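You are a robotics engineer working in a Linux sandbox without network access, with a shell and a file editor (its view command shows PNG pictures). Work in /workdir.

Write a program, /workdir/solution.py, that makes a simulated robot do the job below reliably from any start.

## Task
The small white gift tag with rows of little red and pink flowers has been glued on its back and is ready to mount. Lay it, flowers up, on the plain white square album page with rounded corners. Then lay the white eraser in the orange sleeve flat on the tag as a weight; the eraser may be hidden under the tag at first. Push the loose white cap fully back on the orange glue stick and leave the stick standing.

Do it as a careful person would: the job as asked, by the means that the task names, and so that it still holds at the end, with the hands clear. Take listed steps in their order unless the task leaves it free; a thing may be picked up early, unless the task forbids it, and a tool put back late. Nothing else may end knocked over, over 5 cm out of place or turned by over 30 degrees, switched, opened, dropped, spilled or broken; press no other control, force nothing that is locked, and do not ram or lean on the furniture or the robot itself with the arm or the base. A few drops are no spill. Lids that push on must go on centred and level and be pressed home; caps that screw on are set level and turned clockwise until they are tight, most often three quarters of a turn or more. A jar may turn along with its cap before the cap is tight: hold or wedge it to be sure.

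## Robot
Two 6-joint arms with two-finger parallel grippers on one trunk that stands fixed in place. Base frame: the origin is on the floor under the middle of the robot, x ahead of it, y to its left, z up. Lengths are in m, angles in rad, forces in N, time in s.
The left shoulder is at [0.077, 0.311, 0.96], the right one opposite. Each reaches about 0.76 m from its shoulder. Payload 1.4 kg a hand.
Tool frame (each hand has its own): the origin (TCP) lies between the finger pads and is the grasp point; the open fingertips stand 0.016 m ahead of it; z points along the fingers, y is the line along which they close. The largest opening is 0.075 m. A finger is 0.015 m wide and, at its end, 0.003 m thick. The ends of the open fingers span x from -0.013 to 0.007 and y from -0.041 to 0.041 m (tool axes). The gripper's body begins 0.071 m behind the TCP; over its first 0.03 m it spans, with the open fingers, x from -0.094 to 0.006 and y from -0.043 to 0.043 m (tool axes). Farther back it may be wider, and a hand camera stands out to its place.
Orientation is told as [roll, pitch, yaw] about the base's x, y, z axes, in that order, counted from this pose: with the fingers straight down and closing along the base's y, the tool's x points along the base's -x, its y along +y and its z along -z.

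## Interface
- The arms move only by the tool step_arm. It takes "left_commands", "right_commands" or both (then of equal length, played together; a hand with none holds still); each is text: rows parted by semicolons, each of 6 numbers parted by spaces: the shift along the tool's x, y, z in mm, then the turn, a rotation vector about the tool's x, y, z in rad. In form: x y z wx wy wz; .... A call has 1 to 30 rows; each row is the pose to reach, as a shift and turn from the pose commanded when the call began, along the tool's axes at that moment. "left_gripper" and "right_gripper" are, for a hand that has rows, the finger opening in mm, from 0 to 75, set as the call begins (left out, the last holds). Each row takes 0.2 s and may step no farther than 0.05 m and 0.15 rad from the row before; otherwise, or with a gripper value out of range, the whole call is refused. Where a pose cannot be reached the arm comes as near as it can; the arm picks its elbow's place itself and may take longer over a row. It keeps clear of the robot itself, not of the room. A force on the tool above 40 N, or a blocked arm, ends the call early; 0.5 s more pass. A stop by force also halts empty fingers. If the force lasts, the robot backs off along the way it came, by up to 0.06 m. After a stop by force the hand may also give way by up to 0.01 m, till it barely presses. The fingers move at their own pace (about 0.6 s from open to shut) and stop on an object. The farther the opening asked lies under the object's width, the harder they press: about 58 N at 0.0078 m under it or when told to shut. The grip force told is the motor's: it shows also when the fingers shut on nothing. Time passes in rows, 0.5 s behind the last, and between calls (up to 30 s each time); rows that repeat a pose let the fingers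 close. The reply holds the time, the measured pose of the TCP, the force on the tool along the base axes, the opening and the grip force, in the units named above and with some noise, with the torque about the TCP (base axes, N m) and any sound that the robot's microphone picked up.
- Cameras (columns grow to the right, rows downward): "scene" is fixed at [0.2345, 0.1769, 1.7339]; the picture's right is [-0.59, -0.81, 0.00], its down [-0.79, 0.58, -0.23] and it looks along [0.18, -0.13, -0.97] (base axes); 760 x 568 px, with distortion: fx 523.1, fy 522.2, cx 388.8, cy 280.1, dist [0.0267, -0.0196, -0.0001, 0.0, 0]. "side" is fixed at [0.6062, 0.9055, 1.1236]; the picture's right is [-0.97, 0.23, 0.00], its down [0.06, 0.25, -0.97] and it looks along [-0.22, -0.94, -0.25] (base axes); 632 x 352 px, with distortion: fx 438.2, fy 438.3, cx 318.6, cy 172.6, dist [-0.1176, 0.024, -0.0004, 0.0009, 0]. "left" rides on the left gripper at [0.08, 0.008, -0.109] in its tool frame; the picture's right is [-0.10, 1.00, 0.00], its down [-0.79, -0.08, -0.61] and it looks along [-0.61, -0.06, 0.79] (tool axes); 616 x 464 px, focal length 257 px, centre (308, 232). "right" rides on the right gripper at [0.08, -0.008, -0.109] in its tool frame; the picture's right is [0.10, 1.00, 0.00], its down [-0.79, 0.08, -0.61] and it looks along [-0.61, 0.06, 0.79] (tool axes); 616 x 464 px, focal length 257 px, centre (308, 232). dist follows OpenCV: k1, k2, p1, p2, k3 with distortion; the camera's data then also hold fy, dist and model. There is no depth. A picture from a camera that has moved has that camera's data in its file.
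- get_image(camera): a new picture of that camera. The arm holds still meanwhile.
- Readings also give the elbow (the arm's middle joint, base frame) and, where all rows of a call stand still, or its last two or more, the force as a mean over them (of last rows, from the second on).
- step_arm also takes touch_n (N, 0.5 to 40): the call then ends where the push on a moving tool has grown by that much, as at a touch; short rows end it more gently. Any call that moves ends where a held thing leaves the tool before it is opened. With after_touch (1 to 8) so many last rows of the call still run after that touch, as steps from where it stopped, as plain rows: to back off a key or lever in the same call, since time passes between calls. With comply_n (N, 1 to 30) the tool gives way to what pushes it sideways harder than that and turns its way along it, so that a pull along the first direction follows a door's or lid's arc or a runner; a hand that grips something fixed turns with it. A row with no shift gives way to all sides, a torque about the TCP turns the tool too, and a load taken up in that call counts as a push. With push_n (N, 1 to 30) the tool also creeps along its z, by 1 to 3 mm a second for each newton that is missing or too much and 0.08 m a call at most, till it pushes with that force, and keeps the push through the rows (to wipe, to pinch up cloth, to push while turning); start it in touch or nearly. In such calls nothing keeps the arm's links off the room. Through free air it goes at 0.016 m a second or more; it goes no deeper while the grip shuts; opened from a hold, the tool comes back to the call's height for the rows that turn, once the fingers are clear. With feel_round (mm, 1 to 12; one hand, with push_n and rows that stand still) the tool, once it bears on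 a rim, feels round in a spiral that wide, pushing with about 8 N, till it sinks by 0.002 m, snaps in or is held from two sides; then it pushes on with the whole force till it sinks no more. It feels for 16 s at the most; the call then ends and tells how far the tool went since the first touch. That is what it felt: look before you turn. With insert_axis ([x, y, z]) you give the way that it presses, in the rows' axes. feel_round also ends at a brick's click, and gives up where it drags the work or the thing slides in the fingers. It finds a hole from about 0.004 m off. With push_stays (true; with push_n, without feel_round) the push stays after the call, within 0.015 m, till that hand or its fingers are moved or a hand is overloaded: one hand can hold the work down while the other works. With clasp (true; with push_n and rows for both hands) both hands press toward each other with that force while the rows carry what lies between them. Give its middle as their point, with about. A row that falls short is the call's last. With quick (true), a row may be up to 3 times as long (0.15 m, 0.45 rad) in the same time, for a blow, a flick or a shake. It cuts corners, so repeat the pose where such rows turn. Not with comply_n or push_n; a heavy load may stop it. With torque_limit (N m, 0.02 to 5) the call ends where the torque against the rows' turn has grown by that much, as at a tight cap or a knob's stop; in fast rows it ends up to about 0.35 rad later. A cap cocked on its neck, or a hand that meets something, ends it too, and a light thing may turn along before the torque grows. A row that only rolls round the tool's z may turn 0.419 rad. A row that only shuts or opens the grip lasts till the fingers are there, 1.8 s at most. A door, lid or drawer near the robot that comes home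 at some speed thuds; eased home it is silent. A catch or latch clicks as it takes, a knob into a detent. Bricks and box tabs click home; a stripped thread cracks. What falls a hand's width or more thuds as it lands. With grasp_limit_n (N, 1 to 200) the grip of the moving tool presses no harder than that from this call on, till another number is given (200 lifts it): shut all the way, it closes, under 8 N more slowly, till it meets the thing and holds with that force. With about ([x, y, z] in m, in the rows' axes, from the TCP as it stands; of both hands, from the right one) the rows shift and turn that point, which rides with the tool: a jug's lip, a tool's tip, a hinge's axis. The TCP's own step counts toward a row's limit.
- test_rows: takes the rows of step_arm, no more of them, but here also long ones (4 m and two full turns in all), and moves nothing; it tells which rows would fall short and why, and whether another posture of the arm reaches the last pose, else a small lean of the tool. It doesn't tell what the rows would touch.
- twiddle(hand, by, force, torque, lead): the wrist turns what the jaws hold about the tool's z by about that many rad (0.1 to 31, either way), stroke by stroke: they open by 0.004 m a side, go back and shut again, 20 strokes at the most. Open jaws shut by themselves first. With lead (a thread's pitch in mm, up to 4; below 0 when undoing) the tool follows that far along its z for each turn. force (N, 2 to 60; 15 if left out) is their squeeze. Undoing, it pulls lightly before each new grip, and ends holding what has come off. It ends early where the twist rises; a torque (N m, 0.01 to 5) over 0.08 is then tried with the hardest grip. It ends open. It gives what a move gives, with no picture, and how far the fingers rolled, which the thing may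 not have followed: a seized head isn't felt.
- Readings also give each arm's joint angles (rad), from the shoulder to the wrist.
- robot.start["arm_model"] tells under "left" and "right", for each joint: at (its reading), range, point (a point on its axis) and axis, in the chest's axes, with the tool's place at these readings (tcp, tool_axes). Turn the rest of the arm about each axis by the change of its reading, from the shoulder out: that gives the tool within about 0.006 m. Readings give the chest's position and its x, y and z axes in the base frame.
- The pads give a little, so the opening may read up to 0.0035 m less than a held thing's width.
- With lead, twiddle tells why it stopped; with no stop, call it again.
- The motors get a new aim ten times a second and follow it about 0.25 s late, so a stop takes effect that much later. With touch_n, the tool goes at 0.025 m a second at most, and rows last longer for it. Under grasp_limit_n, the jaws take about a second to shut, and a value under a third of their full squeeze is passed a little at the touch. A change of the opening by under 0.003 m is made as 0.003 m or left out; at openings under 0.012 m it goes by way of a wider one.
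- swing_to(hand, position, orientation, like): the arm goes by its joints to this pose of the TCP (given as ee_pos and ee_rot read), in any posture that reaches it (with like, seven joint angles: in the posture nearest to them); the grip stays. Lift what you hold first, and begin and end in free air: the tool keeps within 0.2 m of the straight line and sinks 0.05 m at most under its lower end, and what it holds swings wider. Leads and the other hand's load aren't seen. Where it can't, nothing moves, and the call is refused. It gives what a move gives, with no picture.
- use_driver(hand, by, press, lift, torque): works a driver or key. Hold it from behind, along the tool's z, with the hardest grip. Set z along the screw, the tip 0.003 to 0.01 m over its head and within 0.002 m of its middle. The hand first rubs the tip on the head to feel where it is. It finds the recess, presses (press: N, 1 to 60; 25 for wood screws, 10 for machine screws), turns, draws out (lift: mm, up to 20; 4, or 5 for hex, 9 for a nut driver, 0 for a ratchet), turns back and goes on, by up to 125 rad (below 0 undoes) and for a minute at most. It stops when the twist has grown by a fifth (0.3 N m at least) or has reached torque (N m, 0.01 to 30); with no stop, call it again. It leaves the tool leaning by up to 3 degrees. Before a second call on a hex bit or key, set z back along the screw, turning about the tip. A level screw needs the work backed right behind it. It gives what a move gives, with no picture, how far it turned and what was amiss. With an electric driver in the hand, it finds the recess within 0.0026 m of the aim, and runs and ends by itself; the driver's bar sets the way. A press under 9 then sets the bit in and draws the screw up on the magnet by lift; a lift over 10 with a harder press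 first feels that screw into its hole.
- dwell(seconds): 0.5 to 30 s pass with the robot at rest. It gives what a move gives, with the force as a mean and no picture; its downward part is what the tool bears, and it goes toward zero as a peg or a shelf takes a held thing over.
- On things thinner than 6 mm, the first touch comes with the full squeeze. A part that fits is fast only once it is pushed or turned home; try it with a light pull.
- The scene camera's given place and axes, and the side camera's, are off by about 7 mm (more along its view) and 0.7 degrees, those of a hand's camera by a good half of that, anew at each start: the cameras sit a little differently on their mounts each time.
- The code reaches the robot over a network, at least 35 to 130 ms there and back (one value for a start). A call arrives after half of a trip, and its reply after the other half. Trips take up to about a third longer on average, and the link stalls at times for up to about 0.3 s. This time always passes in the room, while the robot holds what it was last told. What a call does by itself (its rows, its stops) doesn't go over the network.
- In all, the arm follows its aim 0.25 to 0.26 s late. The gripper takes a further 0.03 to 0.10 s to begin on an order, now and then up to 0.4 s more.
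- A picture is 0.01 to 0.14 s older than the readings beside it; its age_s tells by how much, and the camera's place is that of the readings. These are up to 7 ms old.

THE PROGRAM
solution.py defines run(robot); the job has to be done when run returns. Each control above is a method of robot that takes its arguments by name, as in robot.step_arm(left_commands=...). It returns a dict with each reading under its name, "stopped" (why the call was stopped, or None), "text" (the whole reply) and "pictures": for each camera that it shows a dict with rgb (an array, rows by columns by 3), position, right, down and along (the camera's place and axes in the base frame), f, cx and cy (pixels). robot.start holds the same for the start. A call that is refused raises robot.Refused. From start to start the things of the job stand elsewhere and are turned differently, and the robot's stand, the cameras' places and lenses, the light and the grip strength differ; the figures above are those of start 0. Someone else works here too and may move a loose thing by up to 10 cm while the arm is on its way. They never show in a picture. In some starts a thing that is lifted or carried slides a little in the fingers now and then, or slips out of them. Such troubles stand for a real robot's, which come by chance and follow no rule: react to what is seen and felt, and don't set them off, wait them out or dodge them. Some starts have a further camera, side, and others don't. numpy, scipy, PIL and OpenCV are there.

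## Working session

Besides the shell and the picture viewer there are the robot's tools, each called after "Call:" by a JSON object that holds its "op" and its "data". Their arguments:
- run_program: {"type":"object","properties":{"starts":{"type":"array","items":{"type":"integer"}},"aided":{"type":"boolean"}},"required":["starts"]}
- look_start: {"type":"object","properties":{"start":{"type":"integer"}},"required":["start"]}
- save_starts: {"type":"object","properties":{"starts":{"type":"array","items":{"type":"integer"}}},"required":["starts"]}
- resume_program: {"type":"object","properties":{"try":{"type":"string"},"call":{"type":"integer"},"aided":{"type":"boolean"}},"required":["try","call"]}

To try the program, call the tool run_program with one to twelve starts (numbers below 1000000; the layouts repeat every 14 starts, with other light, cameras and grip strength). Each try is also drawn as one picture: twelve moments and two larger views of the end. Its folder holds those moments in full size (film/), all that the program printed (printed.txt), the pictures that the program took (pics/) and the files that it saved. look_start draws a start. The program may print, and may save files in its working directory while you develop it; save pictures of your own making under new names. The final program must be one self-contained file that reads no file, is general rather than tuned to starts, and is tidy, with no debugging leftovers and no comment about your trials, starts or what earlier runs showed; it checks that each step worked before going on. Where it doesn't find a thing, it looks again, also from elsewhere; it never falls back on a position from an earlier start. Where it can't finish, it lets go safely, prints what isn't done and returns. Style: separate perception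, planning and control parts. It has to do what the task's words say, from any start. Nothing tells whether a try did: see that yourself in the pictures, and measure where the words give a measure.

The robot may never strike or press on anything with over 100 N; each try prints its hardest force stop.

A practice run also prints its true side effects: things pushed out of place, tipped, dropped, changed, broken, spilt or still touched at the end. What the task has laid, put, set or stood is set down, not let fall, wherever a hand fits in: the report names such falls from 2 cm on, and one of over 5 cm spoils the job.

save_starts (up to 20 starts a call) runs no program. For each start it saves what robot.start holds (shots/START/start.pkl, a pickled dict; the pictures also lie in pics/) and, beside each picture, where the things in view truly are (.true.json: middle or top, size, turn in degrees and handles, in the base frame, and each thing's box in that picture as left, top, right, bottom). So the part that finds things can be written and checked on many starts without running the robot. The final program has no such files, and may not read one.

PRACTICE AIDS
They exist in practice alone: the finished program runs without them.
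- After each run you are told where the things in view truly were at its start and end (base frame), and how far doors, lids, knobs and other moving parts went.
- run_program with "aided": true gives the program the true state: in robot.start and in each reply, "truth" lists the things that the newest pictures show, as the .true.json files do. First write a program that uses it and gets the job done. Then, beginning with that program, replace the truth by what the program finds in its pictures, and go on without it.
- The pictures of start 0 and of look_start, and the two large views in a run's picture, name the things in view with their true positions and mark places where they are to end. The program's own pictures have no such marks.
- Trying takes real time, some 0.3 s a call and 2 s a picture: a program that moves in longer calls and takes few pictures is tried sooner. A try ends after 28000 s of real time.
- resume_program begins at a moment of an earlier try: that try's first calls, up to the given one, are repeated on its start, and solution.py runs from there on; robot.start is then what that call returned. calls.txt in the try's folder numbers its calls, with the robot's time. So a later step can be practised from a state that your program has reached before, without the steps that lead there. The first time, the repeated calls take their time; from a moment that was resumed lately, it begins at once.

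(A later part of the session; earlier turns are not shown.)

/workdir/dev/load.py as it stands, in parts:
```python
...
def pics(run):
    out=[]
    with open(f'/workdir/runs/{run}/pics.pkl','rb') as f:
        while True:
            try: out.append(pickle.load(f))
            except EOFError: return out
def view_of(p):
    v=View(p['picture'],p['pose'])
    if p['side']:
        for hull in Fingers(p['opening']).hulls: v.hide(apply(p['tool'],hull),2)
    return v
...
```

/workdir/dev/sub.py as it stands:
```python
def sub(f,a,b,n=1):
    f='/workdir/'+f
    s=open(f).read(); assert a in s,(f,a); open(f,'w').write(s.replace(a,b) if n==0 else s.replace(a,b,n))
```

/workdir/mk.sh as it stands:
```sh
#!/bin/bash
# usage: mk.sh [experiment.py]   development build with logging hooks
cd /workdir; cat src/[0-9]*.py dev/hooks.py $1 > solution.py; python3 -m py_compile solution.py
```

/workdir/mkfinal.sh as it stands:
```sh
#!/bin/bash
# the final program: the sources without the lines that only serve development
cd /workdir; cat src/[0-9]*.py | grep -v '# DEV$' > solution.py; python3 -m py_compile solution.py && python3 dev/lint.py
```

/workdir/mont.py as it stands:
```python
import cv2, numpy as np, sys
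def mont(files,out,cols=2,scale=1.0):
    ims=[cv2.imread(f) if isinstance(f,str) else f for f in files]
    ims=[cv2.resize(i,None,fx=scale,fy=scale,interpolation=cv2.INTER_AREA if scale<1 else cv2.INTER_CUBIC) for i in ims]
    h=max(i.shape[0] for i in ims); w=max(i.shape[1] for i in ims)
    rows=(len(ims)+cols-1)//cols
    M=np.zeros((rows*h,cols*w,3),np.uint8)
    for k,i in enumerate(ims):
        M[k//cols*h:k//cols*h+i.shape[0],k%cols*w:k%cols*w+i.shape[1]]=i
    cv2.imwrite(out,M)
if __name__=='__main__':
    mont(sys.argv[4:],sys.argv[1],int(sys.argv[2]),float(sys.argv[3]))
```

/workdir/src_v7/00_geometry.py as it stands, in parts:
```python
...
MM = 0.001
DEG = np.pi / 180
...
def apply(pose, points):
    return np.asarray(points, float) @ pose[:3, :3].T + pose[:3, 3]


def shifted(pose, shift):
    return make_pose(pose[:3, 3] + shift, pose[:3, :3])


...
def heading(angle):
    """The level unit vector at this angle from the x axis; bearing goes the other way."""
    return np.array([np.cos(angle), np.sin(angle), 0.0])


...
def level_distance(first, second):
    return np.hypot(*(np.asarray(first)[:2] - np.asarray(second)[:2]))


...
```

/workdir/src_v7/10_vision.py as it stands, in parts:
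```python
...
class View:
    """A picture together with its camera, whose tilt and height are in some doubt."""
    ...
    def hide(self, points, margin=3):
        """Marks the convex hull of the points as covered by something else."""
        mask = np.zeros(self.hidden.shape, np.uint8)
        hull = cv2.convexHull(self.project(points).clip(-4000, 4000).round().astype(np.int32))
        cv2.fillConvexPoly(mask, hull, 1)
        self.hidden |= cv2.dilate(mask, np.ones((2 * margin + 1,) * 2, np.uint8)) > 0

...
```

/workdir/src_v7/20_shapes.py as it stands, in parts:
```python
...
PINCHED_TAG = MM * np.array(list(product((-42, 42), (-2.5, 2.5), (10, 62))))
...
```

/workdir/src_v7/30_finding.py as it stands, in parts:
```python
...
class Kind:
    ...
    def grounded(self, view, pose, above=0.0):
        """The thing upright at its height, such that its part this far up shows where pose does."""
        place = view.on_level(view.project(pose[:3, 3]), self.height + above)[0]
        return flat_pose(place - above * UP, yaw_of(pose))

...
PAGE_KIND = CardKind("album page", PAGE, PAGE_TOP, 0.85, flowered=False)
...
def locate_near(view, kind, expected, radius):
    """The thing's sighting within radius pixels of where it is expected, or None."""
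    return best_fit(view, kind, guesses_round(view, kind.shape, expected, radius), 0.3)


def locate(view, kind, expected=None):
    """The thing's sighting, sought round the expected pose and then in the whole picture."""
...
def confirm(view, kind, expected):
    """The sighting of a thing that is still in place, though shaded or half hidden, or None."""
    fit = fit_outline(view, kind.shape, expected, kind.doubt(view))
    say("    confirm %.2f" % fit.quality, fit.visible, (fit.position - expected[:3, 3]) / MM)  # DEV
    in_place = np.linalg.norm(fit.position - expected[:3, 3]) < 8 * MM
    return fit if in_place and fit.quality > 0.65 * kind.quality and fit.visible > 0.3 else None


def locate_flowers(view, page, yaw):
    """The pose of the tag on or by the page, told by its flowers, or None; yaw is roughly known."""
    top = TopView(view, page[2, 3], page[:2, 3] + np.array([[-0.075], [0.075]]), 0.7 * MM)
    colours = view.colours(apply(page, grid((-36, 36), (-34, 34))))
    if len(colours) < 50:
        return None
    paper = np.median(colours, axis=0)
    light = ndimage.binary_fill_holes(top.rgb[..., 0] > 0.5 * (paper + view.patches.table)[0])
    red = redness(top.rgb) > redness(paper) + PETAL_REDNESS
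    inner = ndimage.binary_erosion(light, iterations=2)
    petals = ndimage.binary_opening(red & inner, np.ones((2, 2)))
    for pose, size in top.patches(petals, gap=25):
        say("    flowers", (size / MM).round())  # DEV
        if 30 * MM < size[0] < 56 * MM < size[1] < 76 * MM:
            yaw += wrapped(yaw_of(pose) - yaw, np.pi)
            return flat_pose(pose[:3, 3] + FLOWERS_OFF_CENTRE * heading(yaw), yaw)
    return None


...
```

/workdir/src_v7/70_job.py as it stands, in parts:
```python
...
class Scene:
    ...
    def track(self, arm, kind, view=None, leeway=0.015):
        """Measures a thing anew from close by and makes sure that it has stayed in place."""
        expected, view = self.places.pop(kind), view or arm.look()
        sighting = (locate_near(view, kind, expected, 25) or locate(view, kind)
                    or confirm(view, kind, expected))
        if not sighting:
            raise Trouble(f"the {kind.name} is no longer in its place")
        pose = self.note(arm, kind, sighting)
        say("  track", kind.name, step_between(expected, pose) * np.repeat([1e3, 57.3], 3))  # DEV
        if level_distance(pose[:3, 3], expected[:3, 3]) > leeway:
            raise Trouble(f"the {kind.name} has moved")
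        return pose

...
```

View /workdir/v/a.png

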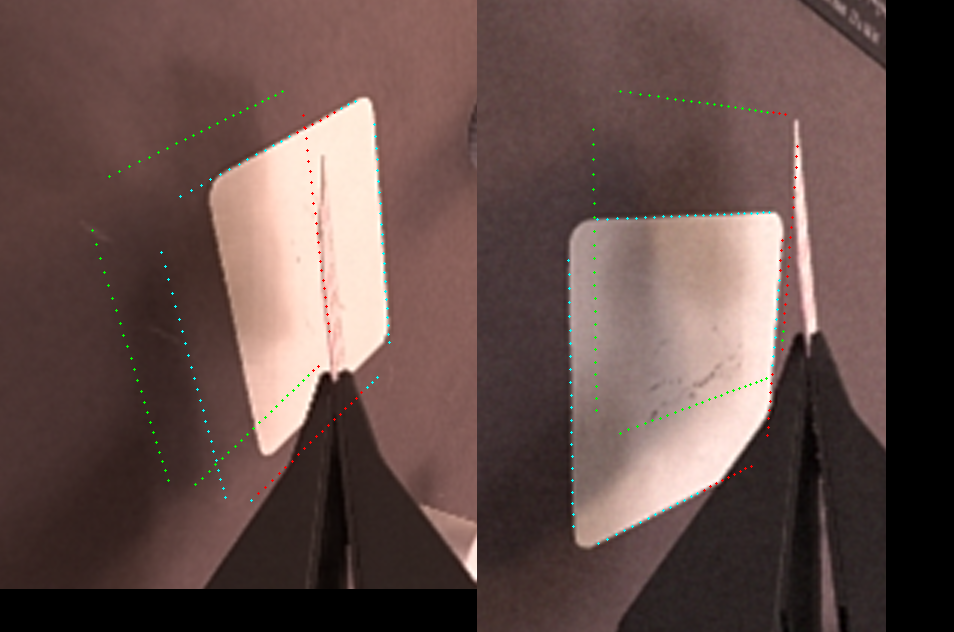

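```bash
cd /workdir/dev && python3 - <<'EOF'
from sub import sub
sub('src/30_finding.py','''def locate_flowers(view, page, yaw):''','''def relocate(view, kind, expected, leeway):
    """The sighting of a thing that should be within the leeway of where it was, or None."""
    shifts = [np.zeros(3)] + [leeway / 2 * heading(angle * DEG) for angle in range(0, 360, 60)]
    near = (locate_near(view, kind, shifted(expected, shift), 25) for shift in shifts)
    return next(filter(None, near), None) or locate(view, kind) or confirm(view, kind, expected)


def locate_flowers(view, page, yaw):''')
sub('src/70_job.py','''        sighting = (locate_near(view, kind, expected, 25) or locate(view, kind)
                    or confirm(view, kind, expected))
''','''        sighting = relocate(view, kind, expected, leeway)
''')
EOF
cat > pgfit2.py <<'EOF'
from load import *
import time
rng=np.random.default_rng(0); tot=old=new=wrong=0; T=[]
for d in sorted(glob.glob('/workdir/runs/063_start*'))+['/workdir/runs/056_start46']:
    run=os.path.basename(d); P=pics(run); p=P[6]
    if p['side']!='left': continue
    v=view_of(p); v.lean_doubt,v.rise_doubt=p['doubts']; v.hide(apply(p['tool'],PINCHED_TAG),2)
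    sv=View(P[0]['picture']); s=locate(sv,PAGE_KIND); e=PAGE_KIND.grounded(sv,s.pose)
    f=relocate(v,PAGE_KIND,e,0.04); print(run,f and round(f.quality,2),f and round(level_distance(f.position,e[:3,3])/MM),end='; ')
    true=PAGE_KIND.grounded(v,f.pose)
    for _ in range(6):
        g=shifted(true,rng.uniform(0.015,0.035)*heading(rng.uniform(0,7))); tot+=1
        old+=bool(locate_near(v,PAGE_KIND,g,25) or locate(v,PAGE_KIND)); t=time.time(); r=relocate(v,PAGE_KIND,g,0.04); T.append(time.time()-t); new+=bool(r)
        wrong+=bool(r and level_distance(r.position,f.position)>0.003)
print('\n',tot,old,new,wrong,max(T))
EOF
python3 pgfit2.py
```

```text
063_start65 0.97 8; 063_start69 0.99 15; 063_start76 0.97 32; 063_start77 0.99 8; 063_start78 0.99 14; 063_start79 0.99 3; 063_start80 0.98 13; 063_start81 0.97 11; 063_start82 0.97 8; 063_start83 0.97 10; 063_start84 0.97 4; 063_start85 0.98 11; 056_start46 0.95 27; 
 78 68 78 0 0.227691650390625
```

```bash
cd /workdir && ./mkfinal.sh && cp solution.py final_b.py && grep -nE 'say\(|res\(|keep\(|record\(|truth|DEV|open\(' solution.py
```

```text
1836 lines; longer than 100: []
used once: []
undefined: []
unused in outline {'eye'}
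unused in outline {'eye'}
unused in back_off {'start_over'}
```

Call:
{"op": "run_program", "data": {"starts": [112,113,114,115,116,117,118,119,120,121,122,123]}}

```text
start 112: the program ran to its end; ended at 116 s after 101 calls; force stops 0; side effects: none; picture: runs/064_start112/film.png
truly, at the start (base frame, m): floral tag middle [0.549, 0.26, 0.772], turned -90.0 degrees; album page middle [0.501, -0.004, 0.76], turned -84.0 degrees; eraser middle [0.55, 0.26, 0.766], turned -90.0 degrees; glue stick middle [0.564, -0.086, 0.803], turned 30.0 degrees; glue stick cap middle [0.49, -0.15, 0.777], turned -90.0 degrees; glue core middle [0.564, -0.086, 0.823], slid to -0.0 (shut 0.0, open 0.012); glue stick knob middle [0.564, -0.086, 0.764], turned to -0.0 degrees (shut 0.0, open 720.0)
truly, at the end (base frame, m): floral tag middle [0.505, 0.0, 0.761], turned -88.0 degrees; album page middle [0.501, -0.004, 0.76], turned -84.0 degrees; eraser middle [0.506, -0.002, 0.767], turned -88.0 degrees; glue stick middle [0.564, -0.086, 0.803], turned 30.0 degrees
truly, parts that move: glue core slides from 0 (shut) to 12 (open) mm: -0 at the start, -0 to -0 on the way, 0 at the end; glue stick knob turns from 0 (shut) to 720 (open) degrees: -0 at the start, -0 to -0 on the way, 0 at the end; clip jaw turns from 0 (shut) to 32 (open) degrees: 2 at the start, 2 to 2 on the way, 2 at the end; tag end turns from 0 (shut) to 80 (open) degrees: 0 at the start, 0 to 0 on the way, 0 at the end; tin lid turns from 0 (shut) to 115 (open) degrees: -0 at the start, -0 to -0 on the way, -0 at the end; booklet cover turns from 0 (shut) to 178 (open) degrees: -0 at the start, -0 to -0 on the way, -0 at the end; tag end turns from 0 (shut) to 80 (open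) degrees: -0 at the start, -0 to -0 on the way, -0 at the end; pliers handle turns from 0 (shut) to 8 (open) degrees: -0 at the start, -0 to -0 on the way, -0 at the end

start 113: the program ran to its end; ended at 115 s after 101 calls; force stops 0; side effects: none; picture: runs/064_start113/film.png
truly, at the start (base frame, m): floral tag middle [0.499, 0.26, 0.772], turned -90.0 degrees; album page middle [0.464, -0.014, 0.76], turned -2.0 degrees; eraser middle [0.5, 0.26, 0.766], turned -90.0 degrees; glue stick middle [0.477, -0.237, 0.803], turned -41.0 degrees; glue core middle [0.477, -0.237, 0.823], slid to -0.0 (shut 0.0, open 0.012); glue stick cap middle [0.44, -0.15, 0.777], turned -90.0 degrees; glue stick knob middle [0.477, -0.237, 0.764], turned to -0.0 degrees (shut 0.0, open 720.0)
truly, at the end (base frame, m): floral tag middle [0.466, -0.014, 0.761], turned -93.0 degrees; album page middle [0.464, -0.014, 0.76], turned -2.0 degrees; eraser middle [0.467, -0.017, 0.767], turned -91.0 degrees; glue stick middle [0.474, -0.237, 0.803], turned -41.0 degrees; glue stick cap middle [0.474, -0.237, 0.841], turned -100.0 degrees; glue core middle [0.474, -0.237, 0.823], slid to 0.0 (shut 0.0, open 0.012); glue stick knob middle [0.474, -0.237, 0.764], turned to 0.0 degrees (shut 0.0, open 720.0)
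truly, parts that move: glue core slides from 0 (shut) to 12 (open) mm: -0 at the start, -0 to -0 on the way, 0 at the end; glue stick knob turns from 0 (shut) to 720 (open) degrees: -0 at the start, -0 to -0 on the way, 0 at the end; tag end turns from 0 (shut) to 80 (open) degrees: 0 at the start, 0 to 0 on the way, 0 at the end; clip jaw turns from 0 (shut) to 32 (open) degrees: 2 at the start, 2 to 2 on the way, 2 at the end; tin lid turns from 0 (shut) to 115 (open) degrees: -0 at the start, -0 to -0 on the way, -0 at the end; tag end turns from 0 (shut) to 80 (open) degrees: 0 at the start, 0 to 0 on the way, 0 at the end; booklet cover turns from 0 (shut) to 178 (open) degrees: -0 at the start, -0 to -0 on the way, -0 at the end; tag end turns from 0 (shut) to 80 (open) degrees: -0 at the start, -0 to -0 on the way, -0 at the end

start 114: the program ran to its end; ended at 141 s after 123 calls; force stops 0; side effects: none; picture: runs/064_start114/film.png
truly, at the start (base frame, m): floral tag middle [0.499, 0.26, 0.772], turned -90.0 degrees; album page middle [0.594, 0.105, 0.76], turned 44.0 degrees; eraser middle [0.5, 0.26, 0.766], turned -90.0 degrees; glue stick middle [0.596, -0.162, 0.803], turned -56.0 degrees; glue stick cap middle [0.44, -0.15, 0.777], turned -90.0 degrees; glue core middle [0.596, -0.162, 0.823], slid to -0.0 (shut 0.0, open 0.012); glue stick knob middle [0.596, -0.162, 0.764], turned to -0.0 degrees (shut 0.0, open 720.0)
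truly, at the end (base frame, m): floral tag middle [0.594, 0.104, 0.761], turned -136.0 degrees; album page middle [0.594, 0.105, 0.76], turned 44.0 degrees; eraser middle [0.591, 0.102, 0.767], turned -135.0 degrees; glue stick middle [0.596, -0.162, 0.803], turned -55.0 degrees
truly, parts that move: glue core slides from 0 (shut) to 12 (open) mm: -0 at the start, -0 to -0 on the way, -0 at the end; glue stick knob turns from 0 (shut) to 720 (open) degrees: -0 at the start, -0 to -0 on the way, -0 at the end; clip jaw turns from 0 (shut) to 32 (open) degrees: 2 at the start, 2 to 2 on the way, 2 at the end; tag end turns from 0 (shut) to 80 (open) degrees: 0 at the start, 0 to 0 on the way, 0 at the end; tin lid turns from 0 (shut) to 115 (open) degrees: -0 at the start, -0 to -0 on the way, -0 at the end; booklet cover turns from 0 (shut) to 178 (open) degrees: -0 at the start, -0 to -0 on the way, -0 at the end; tag end turns from 0 (shut) to 80 (open) degrees: -0 at the start, -0 to -0 on the way, -0 at the end; tag end turns from 0 (shut) to 80 (open) degrees: 0 at the start, 0 to 0 on the way, 0 at the end

start 115: the program ran to its end; ended at 117 s after 108 calls; force stops 0; side effects: none; picture: runs/064_start115/film.png
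truly, at the start (base frame, m): floral tag middle [0.499, 0.26, 0.772], turned -90.0 degrees; album page middle [0.531, 0.076, 0.76], turned 136.0 degrees; eraser middle [0.5, 0.26, 0.766], turned -90.0 degrees; glue stick middle [0.544, -0.124, 0.803], turned -104.0 degrees; glue stick cap middle [0.44, -0.15, 0.777], turned -90.0 degrees; glue core middle [0.544, -0.124, 0.823], slid to -0.0 (shut 0.0, open 0.012); glue stick knob middle [0.544, -0.124, 0.764], turned to -0.0 degrees (shut 0.0, open 720.0)
truly, at the end (base frame, m): floral tag middle [0.533, 0.074, 0.761], turned -135.0 degrees; album page middle [0.531, 0.076, 0.76], turned 136.0 degrees; eraser middle [0.529, 0.073, 0.767], turned -135.0 degrees; glue stick middle [0.544, -0.124, 0.803], turned -104.0 degrees
truly, parts that move: glue core slides from 0 (shut) to 12 (open) mm: -0 at the start, -0 to -0 on the way, 0 at the end; glue stick knob turns from 0 (shut) to 720 (open) degrees: -0 at the start, -0 to 0.1 on the way, 0.1 at the end; clip jaw turns from 0 (shut) to 32 (open) degrees: 2 at the start, 2 to 2 on the way, 2 at the end; tag end turns from 0 (shut) to 80 (open) degrees: 0 at the start, 0 to 0 on the way, 0 at the end; tin lid turns from 0 (shut) to 115 (open) degrees: -0 at the start, -0 to -0 on the way, -0 at the end; booklet cover turns from 0 (shut) to 178 (open) degrees: -0 at the start, -0 to -0 on the way, -0 at the end; tag end turns from 0 (shut) to 80 (open) degrees: -0 at the start, -0 to -0 on the way, -0 at the end; tag end turns from 0 (shut) to 80 (open) degrees: 0 at the start, 0 to 0 on the way, 0 at the end

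start 116: the program ran to its end; ended at 133 s after 111 calls; force stops 0; side effects: none; picture: runs/064_start116/film.png
truly, at the start (base frame, m): floral tag middle [0.499, 0.21, 0.772], turned -90.0 degrees; album page middle [0.586, -0.077, 0.76], turned -80.0 degrees; eraser middle [0.5, 0.21, 0.766], turned -90.0 degrees; glue stick middle [0.453, -0.326, 0.803], turned -100.0 degrees; glue core middle [0.453, -0.326, 0.823], slid to -0.0 (shut 0.0, open 0.012); glue stick cap middle [0.44, -0.2, 0.777], turned -90.0 degrees; glue stick knob middle [0.453, -0.326, 0.764], turned to -0.0 degrees (shut 0.0, open 720.0); plain gift tag middle [0.683, 0.415, 0.76], turned 121.0 degrees
truly, at the end (base frame, m): floral tag middle [0.588, -0.075, 0.761], turned -92.0 degrees; album page middle [0.586, -0.077, 0.76], turned -80.0 degrees; eraser middle [0.582, -0.075, 0.767], turned -115.0 degrees; glue stick middle [0.453, -0.326, 0.803], turned -99.0 degrees; glue stick cap middle [0.453, -0.326, 0.841], turned -109.0 degrees; glue core middle [0.453, -0.326, 0.823], slid to -0.0 (shut 0.0, open 0.012); glue stick knob middle [0.453, -0.326, 0.764], turned to -0.0 degrees (shut 0.0, open 720.0)
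truly, parts that move: glue core slides from 0 (shut) to 12 (open) mm: -0 at the start, -0 to -0 on the way, -0 at the end; glue stick knob turns from 0 (shut) to 720 (open) degrees: -0 at the start, -0 to -0 on the way, -0 at the end; clip jaw turns from 0 (shut) to 32 (open) degrees: 2 at the start, 2 to 2 on the way, 2 at the end; tag end turns from 0 (shut) to 80 (open) degrees: 0 at the start, 0 to 0 on the way, 0 at the end; tin lid turns from 0 (shut) to 115 (open) degrees: -0 at the start, -0 to -0 on the way, -0 at the end; booklet cover turns from 0 (shut) to 178 (open) degrees: -0 at the start, -0 to -0 on the way, -0 at the end; tag end turns from 0 (shut) to 80 (open) degrees: 0 at the start, 0 to 0 on the way, 0 at the end; tag end turns from 0 (shut) to 80 (open) degrees: -0 at the start, -0 to -0 on the way, -0 at the end

start 117: the program ran to its end; ended at 117 s after 105 calls; force stops 0; side effects: none; picture: runs/064_start117/film.png
truly, at the start (base frame, m): floral tag middle [0.499, 0.21, 0.772], turned -90.0 degrees; album page middle [0.452, 0.008, 0.76], turned 45.0 degrees; eraser middle [0.5, 0.21, 0.766], turned -90.0 degrees; glue stick middle [0.591, -0.196, 0.803], turned 0.0 degrees; glue stick cap middle [0.44, -0.2, 0.777], turned -90.0 degrees; glue core middle [0.591, -0.196, 0.823], slid to -0.0 (shut 0.0, open 0.012); glue stick knob middle [0.591, -0.196, 0.764], turned to -0.0 degrees (shut 0.0, open 720.0)
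truly, at the end (base frame, m): floral tag middle [0.456, 0.002, 0.761], turned -136.0 degrees; album page middle [0.452, 0.008, 0.76], turned 45.0 degrees; eraser middle [0.453, 0.002, 0.767], turned -135.0 degrees; glue stick middle [0.591, -0.196, 0.803], turned 1.0 degrees; glue stick cap middle [0.591, -0.196, 0.841], turned -96.0 degrees
truly, parts that move: glue core slides from 0 (shut) to 12 (open) mm: -0 at the start, -0 to -0 on the way, 0 at the end; glue stick knob turns from 0 (shut) to 720 (open) degrees: -0 at the start, -0 to -0 on the way, 0 at the end; clip jaw turns from 0 (shut) to 32 (open) degrees: 2 at the start, 2 to 2 on the way, 2 at the end; tag end turns from 0 (shut) to 80 (open) degrees: 0 at the start, 0 to 0 on the way, 0 at the end; tin lid turns from 0 (shut) to 115 (open) degrees: -0 at the start, -0 to -0 on the way, -0 at the end; booklet cover turns from 0 (shut) to 178 (open) degrees: -0 at the start, -0 to -0 on the way, -0 at the end; tag end turns from 0 (shut) to 80 (open) degrees: -0 at the start, -0 to -0 on the way, -0 at the end; tag end turns from 0 (shut) to 80 (open) degrees: 0 at the start, 0 to 0 on the way, 0 at the end

start 118: the program ran to its end; ended at 306 s after 306 calls; force stops 1, the hardest at 40 N; side effects: glue stick was pushed out of place; picture: runs/064_start118/film.png
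truly, at the start (base frame, m): floral tag middle [0.499, 0.26, 0.772], turned -90.0 degrees; album page middle [0.531, -0.038, 0.76], turned 34.0 degrees; eraser middle [0.5, 0.26, 0.766], turned -90.0 degrees; glue stick middle [0.603, -0.134, 0.803], turned 88.0 degrees; glue stick cap middle [0.44, -0.15, 0.777], turned -90.0 degrees; glue core middle [0.603, -0.134, 0.823], slid to -0.0 (shut 0.0, open 0.012); glue stick knob middle [0.603, -0.134, 0.764], turned to -0.0 degrees (shut 0.0, open 720.0)
truly, at the end (base frame, m): floral tag middle [0.532, -0.039, 0.761], turned -145.0 degrees; album page middle [0.531, -0.038, 0.76], turned 34.0 degrees; eraser middle [0.53, -0.04, 0.767], turned -145.0 degrees; glue stick middle [0.487, -0.13, 0.803], turned 95.0 degrees; glue stick cap middle [0.487, -0.13, 0.841], turned -84.0 degrees
truly, parts that move: glue core slides from 0 (shut) to 12 (open) mm: -0 at the start, -0 to -0 on the way, 0 at the end; glue stick knob turns from 0 (shut) to 720 (open) degrees: -0 at the start, -0 to 0.1 on the way, 0.1 at the end; clip jaw turns from 0 (shut) to 32 (open) degrees: 2 at the start, 2 to 2 on the way, 2 at the end; tag end turns from 0 (shut) to 80 (open) degrees: 0 at the start, 0 to 0 on the way, 0 at the end; tin lid turns from 0 (shut) to 115 (open) degrees: -0 at the start, -0 to -0 on the way, -0 at the end; booklet cover turns from 0 (shut) to 178 (open) degrees: -0 at the start, -0 to -0 on the way, -0 at the end; tag end turns from 0 (shut) to 80 (open) degrees: -0 at the start, -0 to -0 on the way, -0 at the end; tag end turns from 0 (shut) to 80 (open) degrees: 0 at the start, 0 to 0 on the way, 0 at the end
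Not done: pushing the cap on the glue stick, because the glue stick is not to be seen.

start 119: the program ran to its end; ended at 115 s after 104 calls; force stops 0; side effects: none; picture: runs/064_start119/film.png
truly, at the start (base frame, m): floral tag middle [0.499, 0.21, 0.772], turned -90.0 degrees; album page middle [0.446, 0.028, 0.76], turned 34.0 degrees; eraser middle [0.5, 0.21, 0.766], turned -90.0 degrees; glue stick middle [0.515, -0.344, 0.803], turned -141.0 degrees; glue stick cap middle [0.44, -0.2, 0.777], turned -90.0 degrees; glue core middle [0.515, -0.344, 0.823], slid to -0.0 (shut 0.0, open 0.012); glue stick knob middle [0.515, -0.344, 0.764], turned to -0.0 degrees (shut 0.0, open 720.0)
truly, at the end (base frame, m): floral tag middle [0.447, 0.027, 0.761], turned -148.0 degrees; album page middle [0.446, 0.028, 0.76], turned 34.0 degrees; eraser middle [0.445, 0.025, 0.767], turned -148.0 degrees; glue stick middle [0.513, -0.344, 0.803], turned -141.0 degrees; glue stick cap middle [0.513, -0.344, 0.841], turned -110.0 degrees; glue stick knob middle [0.513, -0.344, 0.764], turned to 0.0 degrees (shut 0.0, open 720.0)
truly, parts that move: glue core slides from 0 (shut) to 12 (open) mm: -0 at the start, -0 to -0 on the way, 0 at the end; glue stick knob turns from 0 (shut) to 720 (open) degrees: -0 at the start, -0 to 0.1 on the way, 0 at the end; clip jaw turns from 0 (shut) to 32 (open) degrees: 2 at the start, 2 to 2 on the way, 2 at the end; tag end turns from 0 (shut) to 80 (open) degrees: 0 at the start, 0 to 0 on the way, -0 at the end; tin lid turns from 0 (shut) to 115 (open) degrees: -0 at the start, -0 to -0 on the way, -0 at the end; booklet cover turns from 0 (shut) to 178 (open) degrees: -0 at the start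, -0 to -0 on the way, -0 at the end; tag end turns from 0 (shut) to 80 (open) degrees: 0 at the start, 0 to 0 on the way, 0 at the end; tag end turns from 0 (shut) to 80 (open) degrees: -0 at the start, -0 to -0 on the way, -0 at the end

start 120: the program ran to its end; ended at 122 s after 113 calls; force stops 0; side effects: none; picture: runs/064_start120/film.png
truly, at the start (base frame, m): floral tag middle [0.549, 0.21, 0.772], turned -90.0 degrees; album page middle [0.571, 0.095, 0.76], turned 118.0 degrees; eraser middle [0.55, 0.21, 0.766], turned -90.0 degrees; glue stick middle [0.464, -0.254, 0.803], turned 128.0 degrees; glue core middle [0.464, -0.254, 0.823], slid to -0.0 (shut 0.0, open 0.012); glue stick cap middle [0.49, -0.2, 0.777], turned -90.0 degrees; glue stick knob middle [0.464, -0.254, 0.764], turned to -0.0 degrees (shut 0.0, open 720.0)
truly, at the end (base frame, m): floral tag middle [0.573, 0.101, 0.761], turned -63.0 degrees; album page middle [0.571, 0.095, 0.76], turned 118.0 degrees; eraser middle [0.574, 0.096, 0.767], turned -62.0 degrees; glue stick middle [0.463, -0.254, 0.803], turned 128.0 degrees; glue stick cap middle [0.463, -0.254, 0.841], turned -121.0 degrees; glue core middle [0.463, -0.254, 0.823], slid to -0.0 (shut 0.0, open 0.012); glue stick knob middle [0.463, -0.254, 0.764], turned to -0.0 degrees (shut 0.0, open 720.0)
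truly, parts that move: glue core slides from 0 (shut) to 12 (open) mm: -0 at the start, -0 to -0 on the way, -0 at the end; glue stick knob turns from 0 (shut) to 720 (open) degrees: -0 at the start, -0 to -0 on the way, -0 at the end; tag end turns from 0 (shut) to 80 (open) degrees: 0 at the start, 0 to 0 on the way, 0 at the end; clip jaw turns from 0 (shut) to 32 (open) degrees: 2 at the start, 2 to 2 on the way, 2 at the end; tin lid turns from 0 (shut) to 115 (open) degrees: -0 at the start, -0 to -0 on the way, -0 at the end; tag end turns from 0 (shut) to 80 (open) degrees: 0 at the start, 0 to 0 on the way, 0 at the end; booklet cover turns from 0 (shut) to 178 (open) degrees: -0 at the start, -0 to -0 on the way, -0 at the end; tag end turns from 0 (shut) to 80 (open) degrees: -0 at the start, -0 to -0 on the way, -0 at the end

start 121: the program ran to its end; ended at 118 s after 108 calls; force stops 0; side effects: none; picture: runs/064_start121/film.png
truly, at the start (base frame, m): floral tag middle [0.449, 0.26, 0.772], turned -90.0 degrees; album page middle [0.499, 0.016, 0.76], turned 67.0 degrees; eraser middle [0.45, 0.26, 0.766], turned -90.0 degrees; glue stick middle [0.445, -0.126, 0.803], turned -148.0 degrees; glue core middle [0.445, -0.126, 0.823], slid to -0.0 (shut 0.0, open 0.012); glue stick cap middle [0.39, -0.15, 0.777], turned -90.0 degrees; glue stick knob middle [0.445, -0.126, 0.764], turned to -0.0 degrees (shut 0.0, open 720.0)
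truly, at the end (base frame, m): floral tag middle [0.504, 0.014, 0.761], turned -115.0 degrees; album page middle [0.499, 0.016, 0.76], turned 67.0 degrees; eraser middle [0.505, 0.01, 0.767], turned -116.0 degrees; glue stick middle [0.443, -0.128, 0.803], turned -148.0 degrees; glue stick cap middle [0.443, -0.128, 0.841], turned -91.0 degrees; glue core middle [0.443, -0.128, 0.823], slid to -0.0 (shut 0.0, open 0.012); rubber stamp middle [0.65, -0.46, 0.792], turned -80.0 degrees; glue stick knob middle [0.443, -0.128, 0.764], turned to -0.0 degrees (shut 0.0, open 720.0)
truly, parts that move: glue core slides from 0 (shut) to 12 (open) mm: -0 at the start, -0 to -0 on the way, -0 at the end; glue stick knob turns from 0 (shut) to 720 (open) degrees: -0 at the start, -0 to -0 on the way, -0 at the end; clip jaw turns from 0 (shut) to 32 (open) degrees: 2 at the start, 2 to 2 on the way, 2 at the end; tag end turns from 0 (shut) to 80 (open) degrees: 0 at the start, 0 to 0 on the way, 0 at the end; tin lid turns from 0 (shut) to 115 (open) degrees: -0 at the start, -0 to -0 on the way, -0 at the end; booklet cover turns from 0 (shut) to 178 (open) degrees: -0 at the start, -0 to -0 on the way, -0 at the end; tag end turns from 0 (shut) to 80 (open) degrees: -0 at the start, -0 to -0 on the way, -0 at the end; tag end turns from 0 (shut) to 80 (open) degrees: 0 at the start, 0 to 0 on the way, 0 at the end

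start 122: the program ran to its end; ended at 132 s after 117 calls; force stops 0; side effects: none; picture: runs/064_start122/film.png
truly, at the start (base frame, m): floral tag middle [0.499, 0.21, 0.772], turned -90.0 degrees; album page middle [0.482, -0.049, 0.76], turned 90.0 degrees; eraser middle [0.5, 0.21, 0.766], turned -90.0 degrees; glue stick middle [0.491, -0.258, 0.803], turned -103.0 degrees; glue core middle [0.491, -0.258, 0.823], slid to -0.0 (shut 0.0, open 0.012); glue stick cap middle [0.44, -0.2, 0.777], turned -90.0 degrees; glue stick knob middle [0.491, -0.258, 0.764], turned to -0.0 degrees (shut 0.0, open 720.0); plain gift tag middle [0.683, 0.415, 0.76], turned 121.0 degrees
truly, at the end (base frame, m): floral tag middle [0.484, -0.045, 0.761], turned -91.0 degrees; album page middle [0.482, -0.049, 0.76], turned 90.0 degrees; eraser middle [0.483, -0.049, 0.767], turned -90.0 degrees; glue stick middle [0.49, -0.258, 0.803], turned -103.0 degrees; glue stick cap middle [0.49, -0.258, 0.841], turned -101.0 degrees; glue stick knob middle [0.49, -0.258, 0.764], turned to 0.0 degrees (shut 0.0, open 720.0)
truly, parts that move: glue core slides from 0 (shut) to 12 (open) mm: -0 at the start, -0 to -0 on the way, 0 at the end; glue stick knob turns from 0 (shut) to 720 (open) degrees: -0 at the start, -0 to -0 on the way, 0 at the end; clip jaw turns from 0 (shut) to 32 (open) degrees: 2 at the start, 2 to 2 on the way, 2 at the end; tag end turns from 0 (shut) to 80 (open) degrees: 0 at the start, 0 to 0 on the way, 0 at the end; tin lid turns from 0 (shut) to 115 (open) degrees: -0 at the start, -0 to -0 on the way, -0 at the end; booklet cover turns from 0 (shut) to 178 (open) degrees: -0 at the start, -0 to -0 on the way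, -0 at the end; tag end turns from 0 (shut) to 80 (open) degrees: 0 at the start, 0 to 0 on the way, 0 at the end; tag end turns from 0 (shut) to 80 (open) degrees: -0 at the start, -0 to -0 on the way, -0 at the end

start 123: the program ran to its end; ended at 122 s after 109 calls; force stops 0; side effects: none; picture: runs/064_start123/film.png
truly, at the start (base frame, m): floral tag middle [0.499, 0.21, 0.772], turned -90.0 degrees; album page middle [0.523, 0.034, 0.76], turned -85.0 degrees; eraser middle [0.5, 0.21, 0.766], turned -90.0 degrees; glue stick middle [0.622, -0.227, 0.803], turned 18.0 degrees; glue stick cap middle [0.44, -0.2, 0.777], turned -90.0 degrees; glue core middle [0.622, -0.227, 0.823], slid to -0.0 (shut 0.0, open 0.012); glue stick knob middle [0.622, -0.227, 0.764], turned to -0.0 degrees (shut 0.0, open 720.0)
truly, at the end (base frame, m): floral tag middle [0.526, 0.037, 0.761], turned -86.0 degrees; album page middle [0.523, 0.034, 0.76], turned -85.0 degrees; eraser middle [0.527, 0.034, 0.767], turned -86.0 degrees; glue stick middle [0.622, -0.227, 0.803], turned 17.0 degrees
truly, parts that move: glue core slides from 0 (shut) to 12 (open) mm: -0 at the start, -0 to -0 on the way, 0 at the end; glue stick knob turns from 0 (shut) to 720 (open) degrees: -0 at the start, -0 to -0 on the way, 0 at the end; clip jaw turns from 0 (shut) to 32 (open) degrees: 2 at the start, 2 to 2 on the way, 2 at the end; tag end turns from 0 (shut) to 80 (open) degrees: 0 at the start, 0 to 0 on the way, 0 at the end; tin lid turns from 0 (shut) to 115 (open) degrees: -0 at the start, -0 to -0 on the way, -0 at the end; booklet cover turns from 0 (shut) to 178 (open) degrees: -0 at the start, -0 to -0 on the way, -0 at the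 end; tag end turns from 0 (shut) to 80 (open) degrees: -0 at the start, -0 to -0 on the way, -0 at the end; tag end turns from 0 (shut) to 80 (open) degrees: 0 at the start, 0 to 0 on the way, 0 at the end
```

```bash
cd /workdir && ls runs/064_start118/pics | grep png | tr '\n' ' ' | cut -c1-900; echo; sed -n 78,135p runs/064_start118/calls.txt | cut -c1-210; cat dev/pshow.py
```

```text
000_left.png 000_right.png 000_scene.png 000_side.png 003_scene.png 006_left.png 012_left.png 017_left.png 026_left.png 027_scene.png 030_left.png 032_left.png 047_left.png 048_left.png 052_left.png 055_left.png 062_left.png 064_left.png 068_left.png 074_left.png 078_left.png 080_left.png 086_left.png 092_scene.png 095_right.png 099_right.png 101_right.png 106_right.png 108_right.png 111_right.png 113_right.png 116_right.png 118_right.png 122_right.png 125_right.png 137_scene.png 141_right.png 144_scene.png 147_right.png 150_right.png 153_right.png 157_right.png 160_right.png 163_right.png 167_right.png 170_right.png 173_right.png 176_right.png 180_right.png 183_scene.png 186_right.png 189_scene.png 192_right.png 195_right.png 198_right.png 202_right.png 205_right.png 208_right.png 211_right.png 215_right.png 218_right.png 221_right.png 224_right.png 227_scene.png 230_right.png 233_scene

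78 91.7 s get_image
79 93.7 s swing_to
80 94.5 s step_arm
81 94.6 s get_image
82 96.2 s swing_to
83 97.0 s step_arm
84 97.0 s get_image
85 99.9 s step_arm
86 100.0 s get_image
87 102.1 s step_arm
88 102.9 s step_arm
89 103.7 s step_arm
90 103.8 s get_image
91 106.4 s step_arm
92 106.5 s get_image
93 112.2 s step_arm
94 112.2 s get_image
95 114.4 s step_arm
96 114.5 s get_image
97 115.9 s step_arm
98 116.7 s step_arm
99 116.8 s get_image
100 117.8 s step_arm
101 117.8 s get_image
102 118.8 s step_arm
103 119.6 s step_arm
104 119.6 s get_image
105 121.6 s step_arm
106 124.0 s step_arm
107 124.1 s get_image
108 125.9 s step_arm
109 128.2 s step_arm
110 129.8 s step_arm
111 134.6 s step_arm
112 138.8 s step_arm
113 140.4 s step_arm
114 142.6 s step_arm
115 143.3 s step_arm
116 143.4 s get_image
117 145.5 s step_arm
118 146.8 s swing_to
119 147.6 s step_arm
120 147.7 s get_image
121 149.6 s swing_to
122 150.4 s step_arm
123 150.4 s get_image
124 152.2 s swing_to
125 153.0 s step_arm
126 153.1 s get_image
127 154.8 s swing_to
128 155.6 s step_arm
129 155.7 s get_image
130 157.2 s swing_to
131 158.0 s step_arm
132 158.1 s get_image
133 159.8 s swing_to
134 160.6 s step_arm
135 160.7 s get_image
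import sys,cv2
sys.path.insert(0,'/workdir')
from mont import mont
run=sys.argv[1]; sc=float(sys.argv[2]); ims=[]
for k in sys.argv[3:]:
    im=cv2.imread(f'/workdir/runs/{run}/pics/{k}.png')[70:400,110:510].copy()
    cv2.putText(im,str(k),(5,20),0,.7,(0,255,0),2); ims.append(im)
mont(ims,'v/a.png',max(1,min(len(ims),int(1300/(400*sc)))),sc)
```

```bash
cd /workdir && python3 dev/pshow.py 064_start118 0.8 095_right 099_right 101_right 106_right 108_right 111_right 113_right 116_right 118_right 122_right 125_right 141_right; ls runs/064_start118 runs/064_start118/film; cat runs/064_start118/pics/125_right.json | head -c 600
```

```text
runs/064_start118:
calls.txt
film
film.png
pics
printed.txt
solution.py

runs/064_start118/film:
00_0s.png
01_19s.png
02_40s.png
03_63s.png
04_90s.png
05_112s.png
06_143s.png
07_168s.png
08_197s.png
09_235s.png
10_269s.png
11_306s.png
{"position": [0.4974, -0.1755, 0.9333], "right": [-0.3989, 0.9167, -0.0217], "down": [0.366, 0.1809, 0.9128], "along": [0.8407, 0.3563, -0.4077], "f": 256.8, "cx": 308.0, "cy": 232.0, "age_s": 0.029}
```

View /workdir/v/a.png

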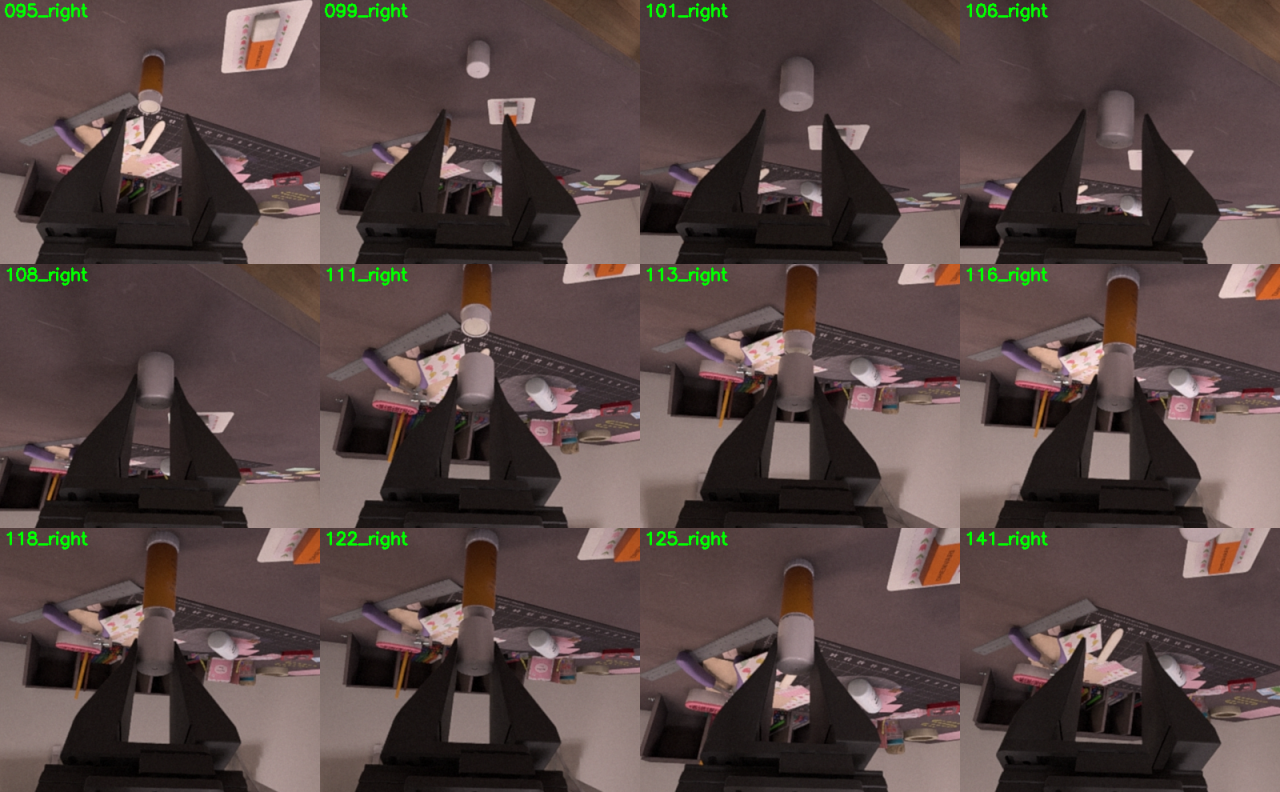

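```bash
cd /workdir && python3 - <<'EOF'
import cv2,json,numpy as np
from mont import mont
ims=[]
for k in ('116','118','122','125'):
    im=cv2.imread(f'runs/064_start118/pics/{k}_right.png')[50:290,230:390].copy(); cv2.putText(im,k,(5,20),0,.6,(0,255,0),1); ims.append(im)
    j=json.load(open(f'runs/064_start118/pics/{k}_right.json')); print(k,j['position'],j['along'])
mont(ims,'v/a.png',4,2)
EOF
./mk.sh
```

```text
116 [0.4643, -0.1892, 0.8955] [0.9188, 0.3821, -0.0991]
118 [0.4605, -0.189, 0.8953] [0.9188, 0.3849, -0.0873]
122 [0.4607, -0.1875, 0.8947] [0.9194, 0.3846, -0.082]
125 [0.4974, -0.1755, 0.9333] [0.8407, 0.3563, -0.4077]
```

View /workdir/v/a.png

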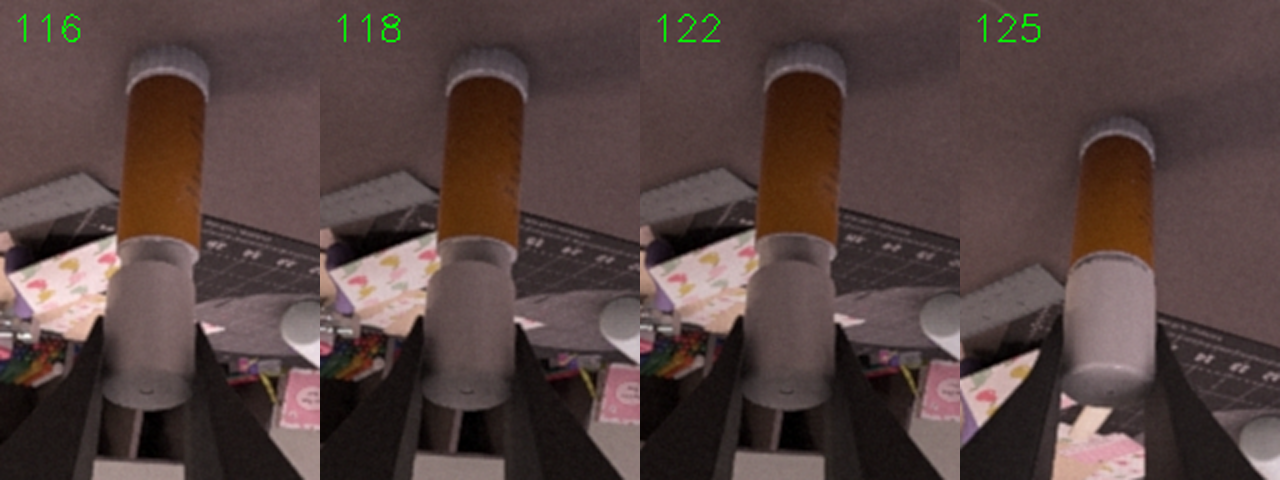

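Call:
{"op": "run_program", "data": {"starts": [118], "aided": true}}

```text
start 118: the program ran to its end; ended at 126 s after 109 calls; force stops 0; side effects: none; picture: runs/065_start118/film.png
truly, at the start (base frame, m): floral tag middle [0.499, 0.26, 0.772], turned -90.0 degrees; album page middle [0.531, -0.038, 0.76], turned 34.0 degrees; eraser middle [0.5, 0.26, 0.766], turned -90.0 degrees; glue stick middle [0.603, -0.134, 0.803], turned 88.0 degrees; glue stick cap middle [0.44, -0.15, 0.777], turned -90.0 degrees; glue core middle [0.603, -0.134, 0.823], slid to -0.0 (shut 0.0, open 0.012); glue stick knob middle [0.603, -0.134, 0.764], turned to -0.0 degrees (shut 0.0, open 720.0)
truly, at the end (base frame, m): floral tag middle [0.532, -0.041, 0.761], turned -147.0 degrees; album page middle [0.531, -0.038, 0.76], turned 34.0 degrees; eraser middle [0.528, -0.042, 0.767], turned -147.0 degrees; glue stick middle [0.601, -0.135, 0.803], turned 88.0 degrees
truly, parts that move: glue core slides from 0 (shut) to 12 (open) mm: -0 at the start, -0 to -0 on the way, 0 at the end; glue stick knob turns from 0 (shut) to 720 (open) degrees: -0 at the start, -0 to -0 on the way, 0 at the end; clip jaw turns from 0 (shut) to 32 (open) degrees: 2 at the start, 2 to 2 on the way, 2 at the end; tag end turns from 0 (shut) to 80 (open) degrees: 0 at the start, 0 to 0 on the way, 0 at the end; tin lid turns from 0 (shut) to 115 (open) degrees: -0 at the start, -0 to -0 on the way, -0 at the end; booklet cover turns from 0 (shut) to 178 (open) degrees: -0 at the start, -0 to -0 on the way, -0 at the end; tag end turns from 0 (shut) to 80 (open) degrees: -0 at the start, -0 to -0 on the way, -0 at the end; tag end turns from 0 (shut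) to 80 (open) degrees: 0 at the start, 0 to 0 on the way, 0 at the end
```

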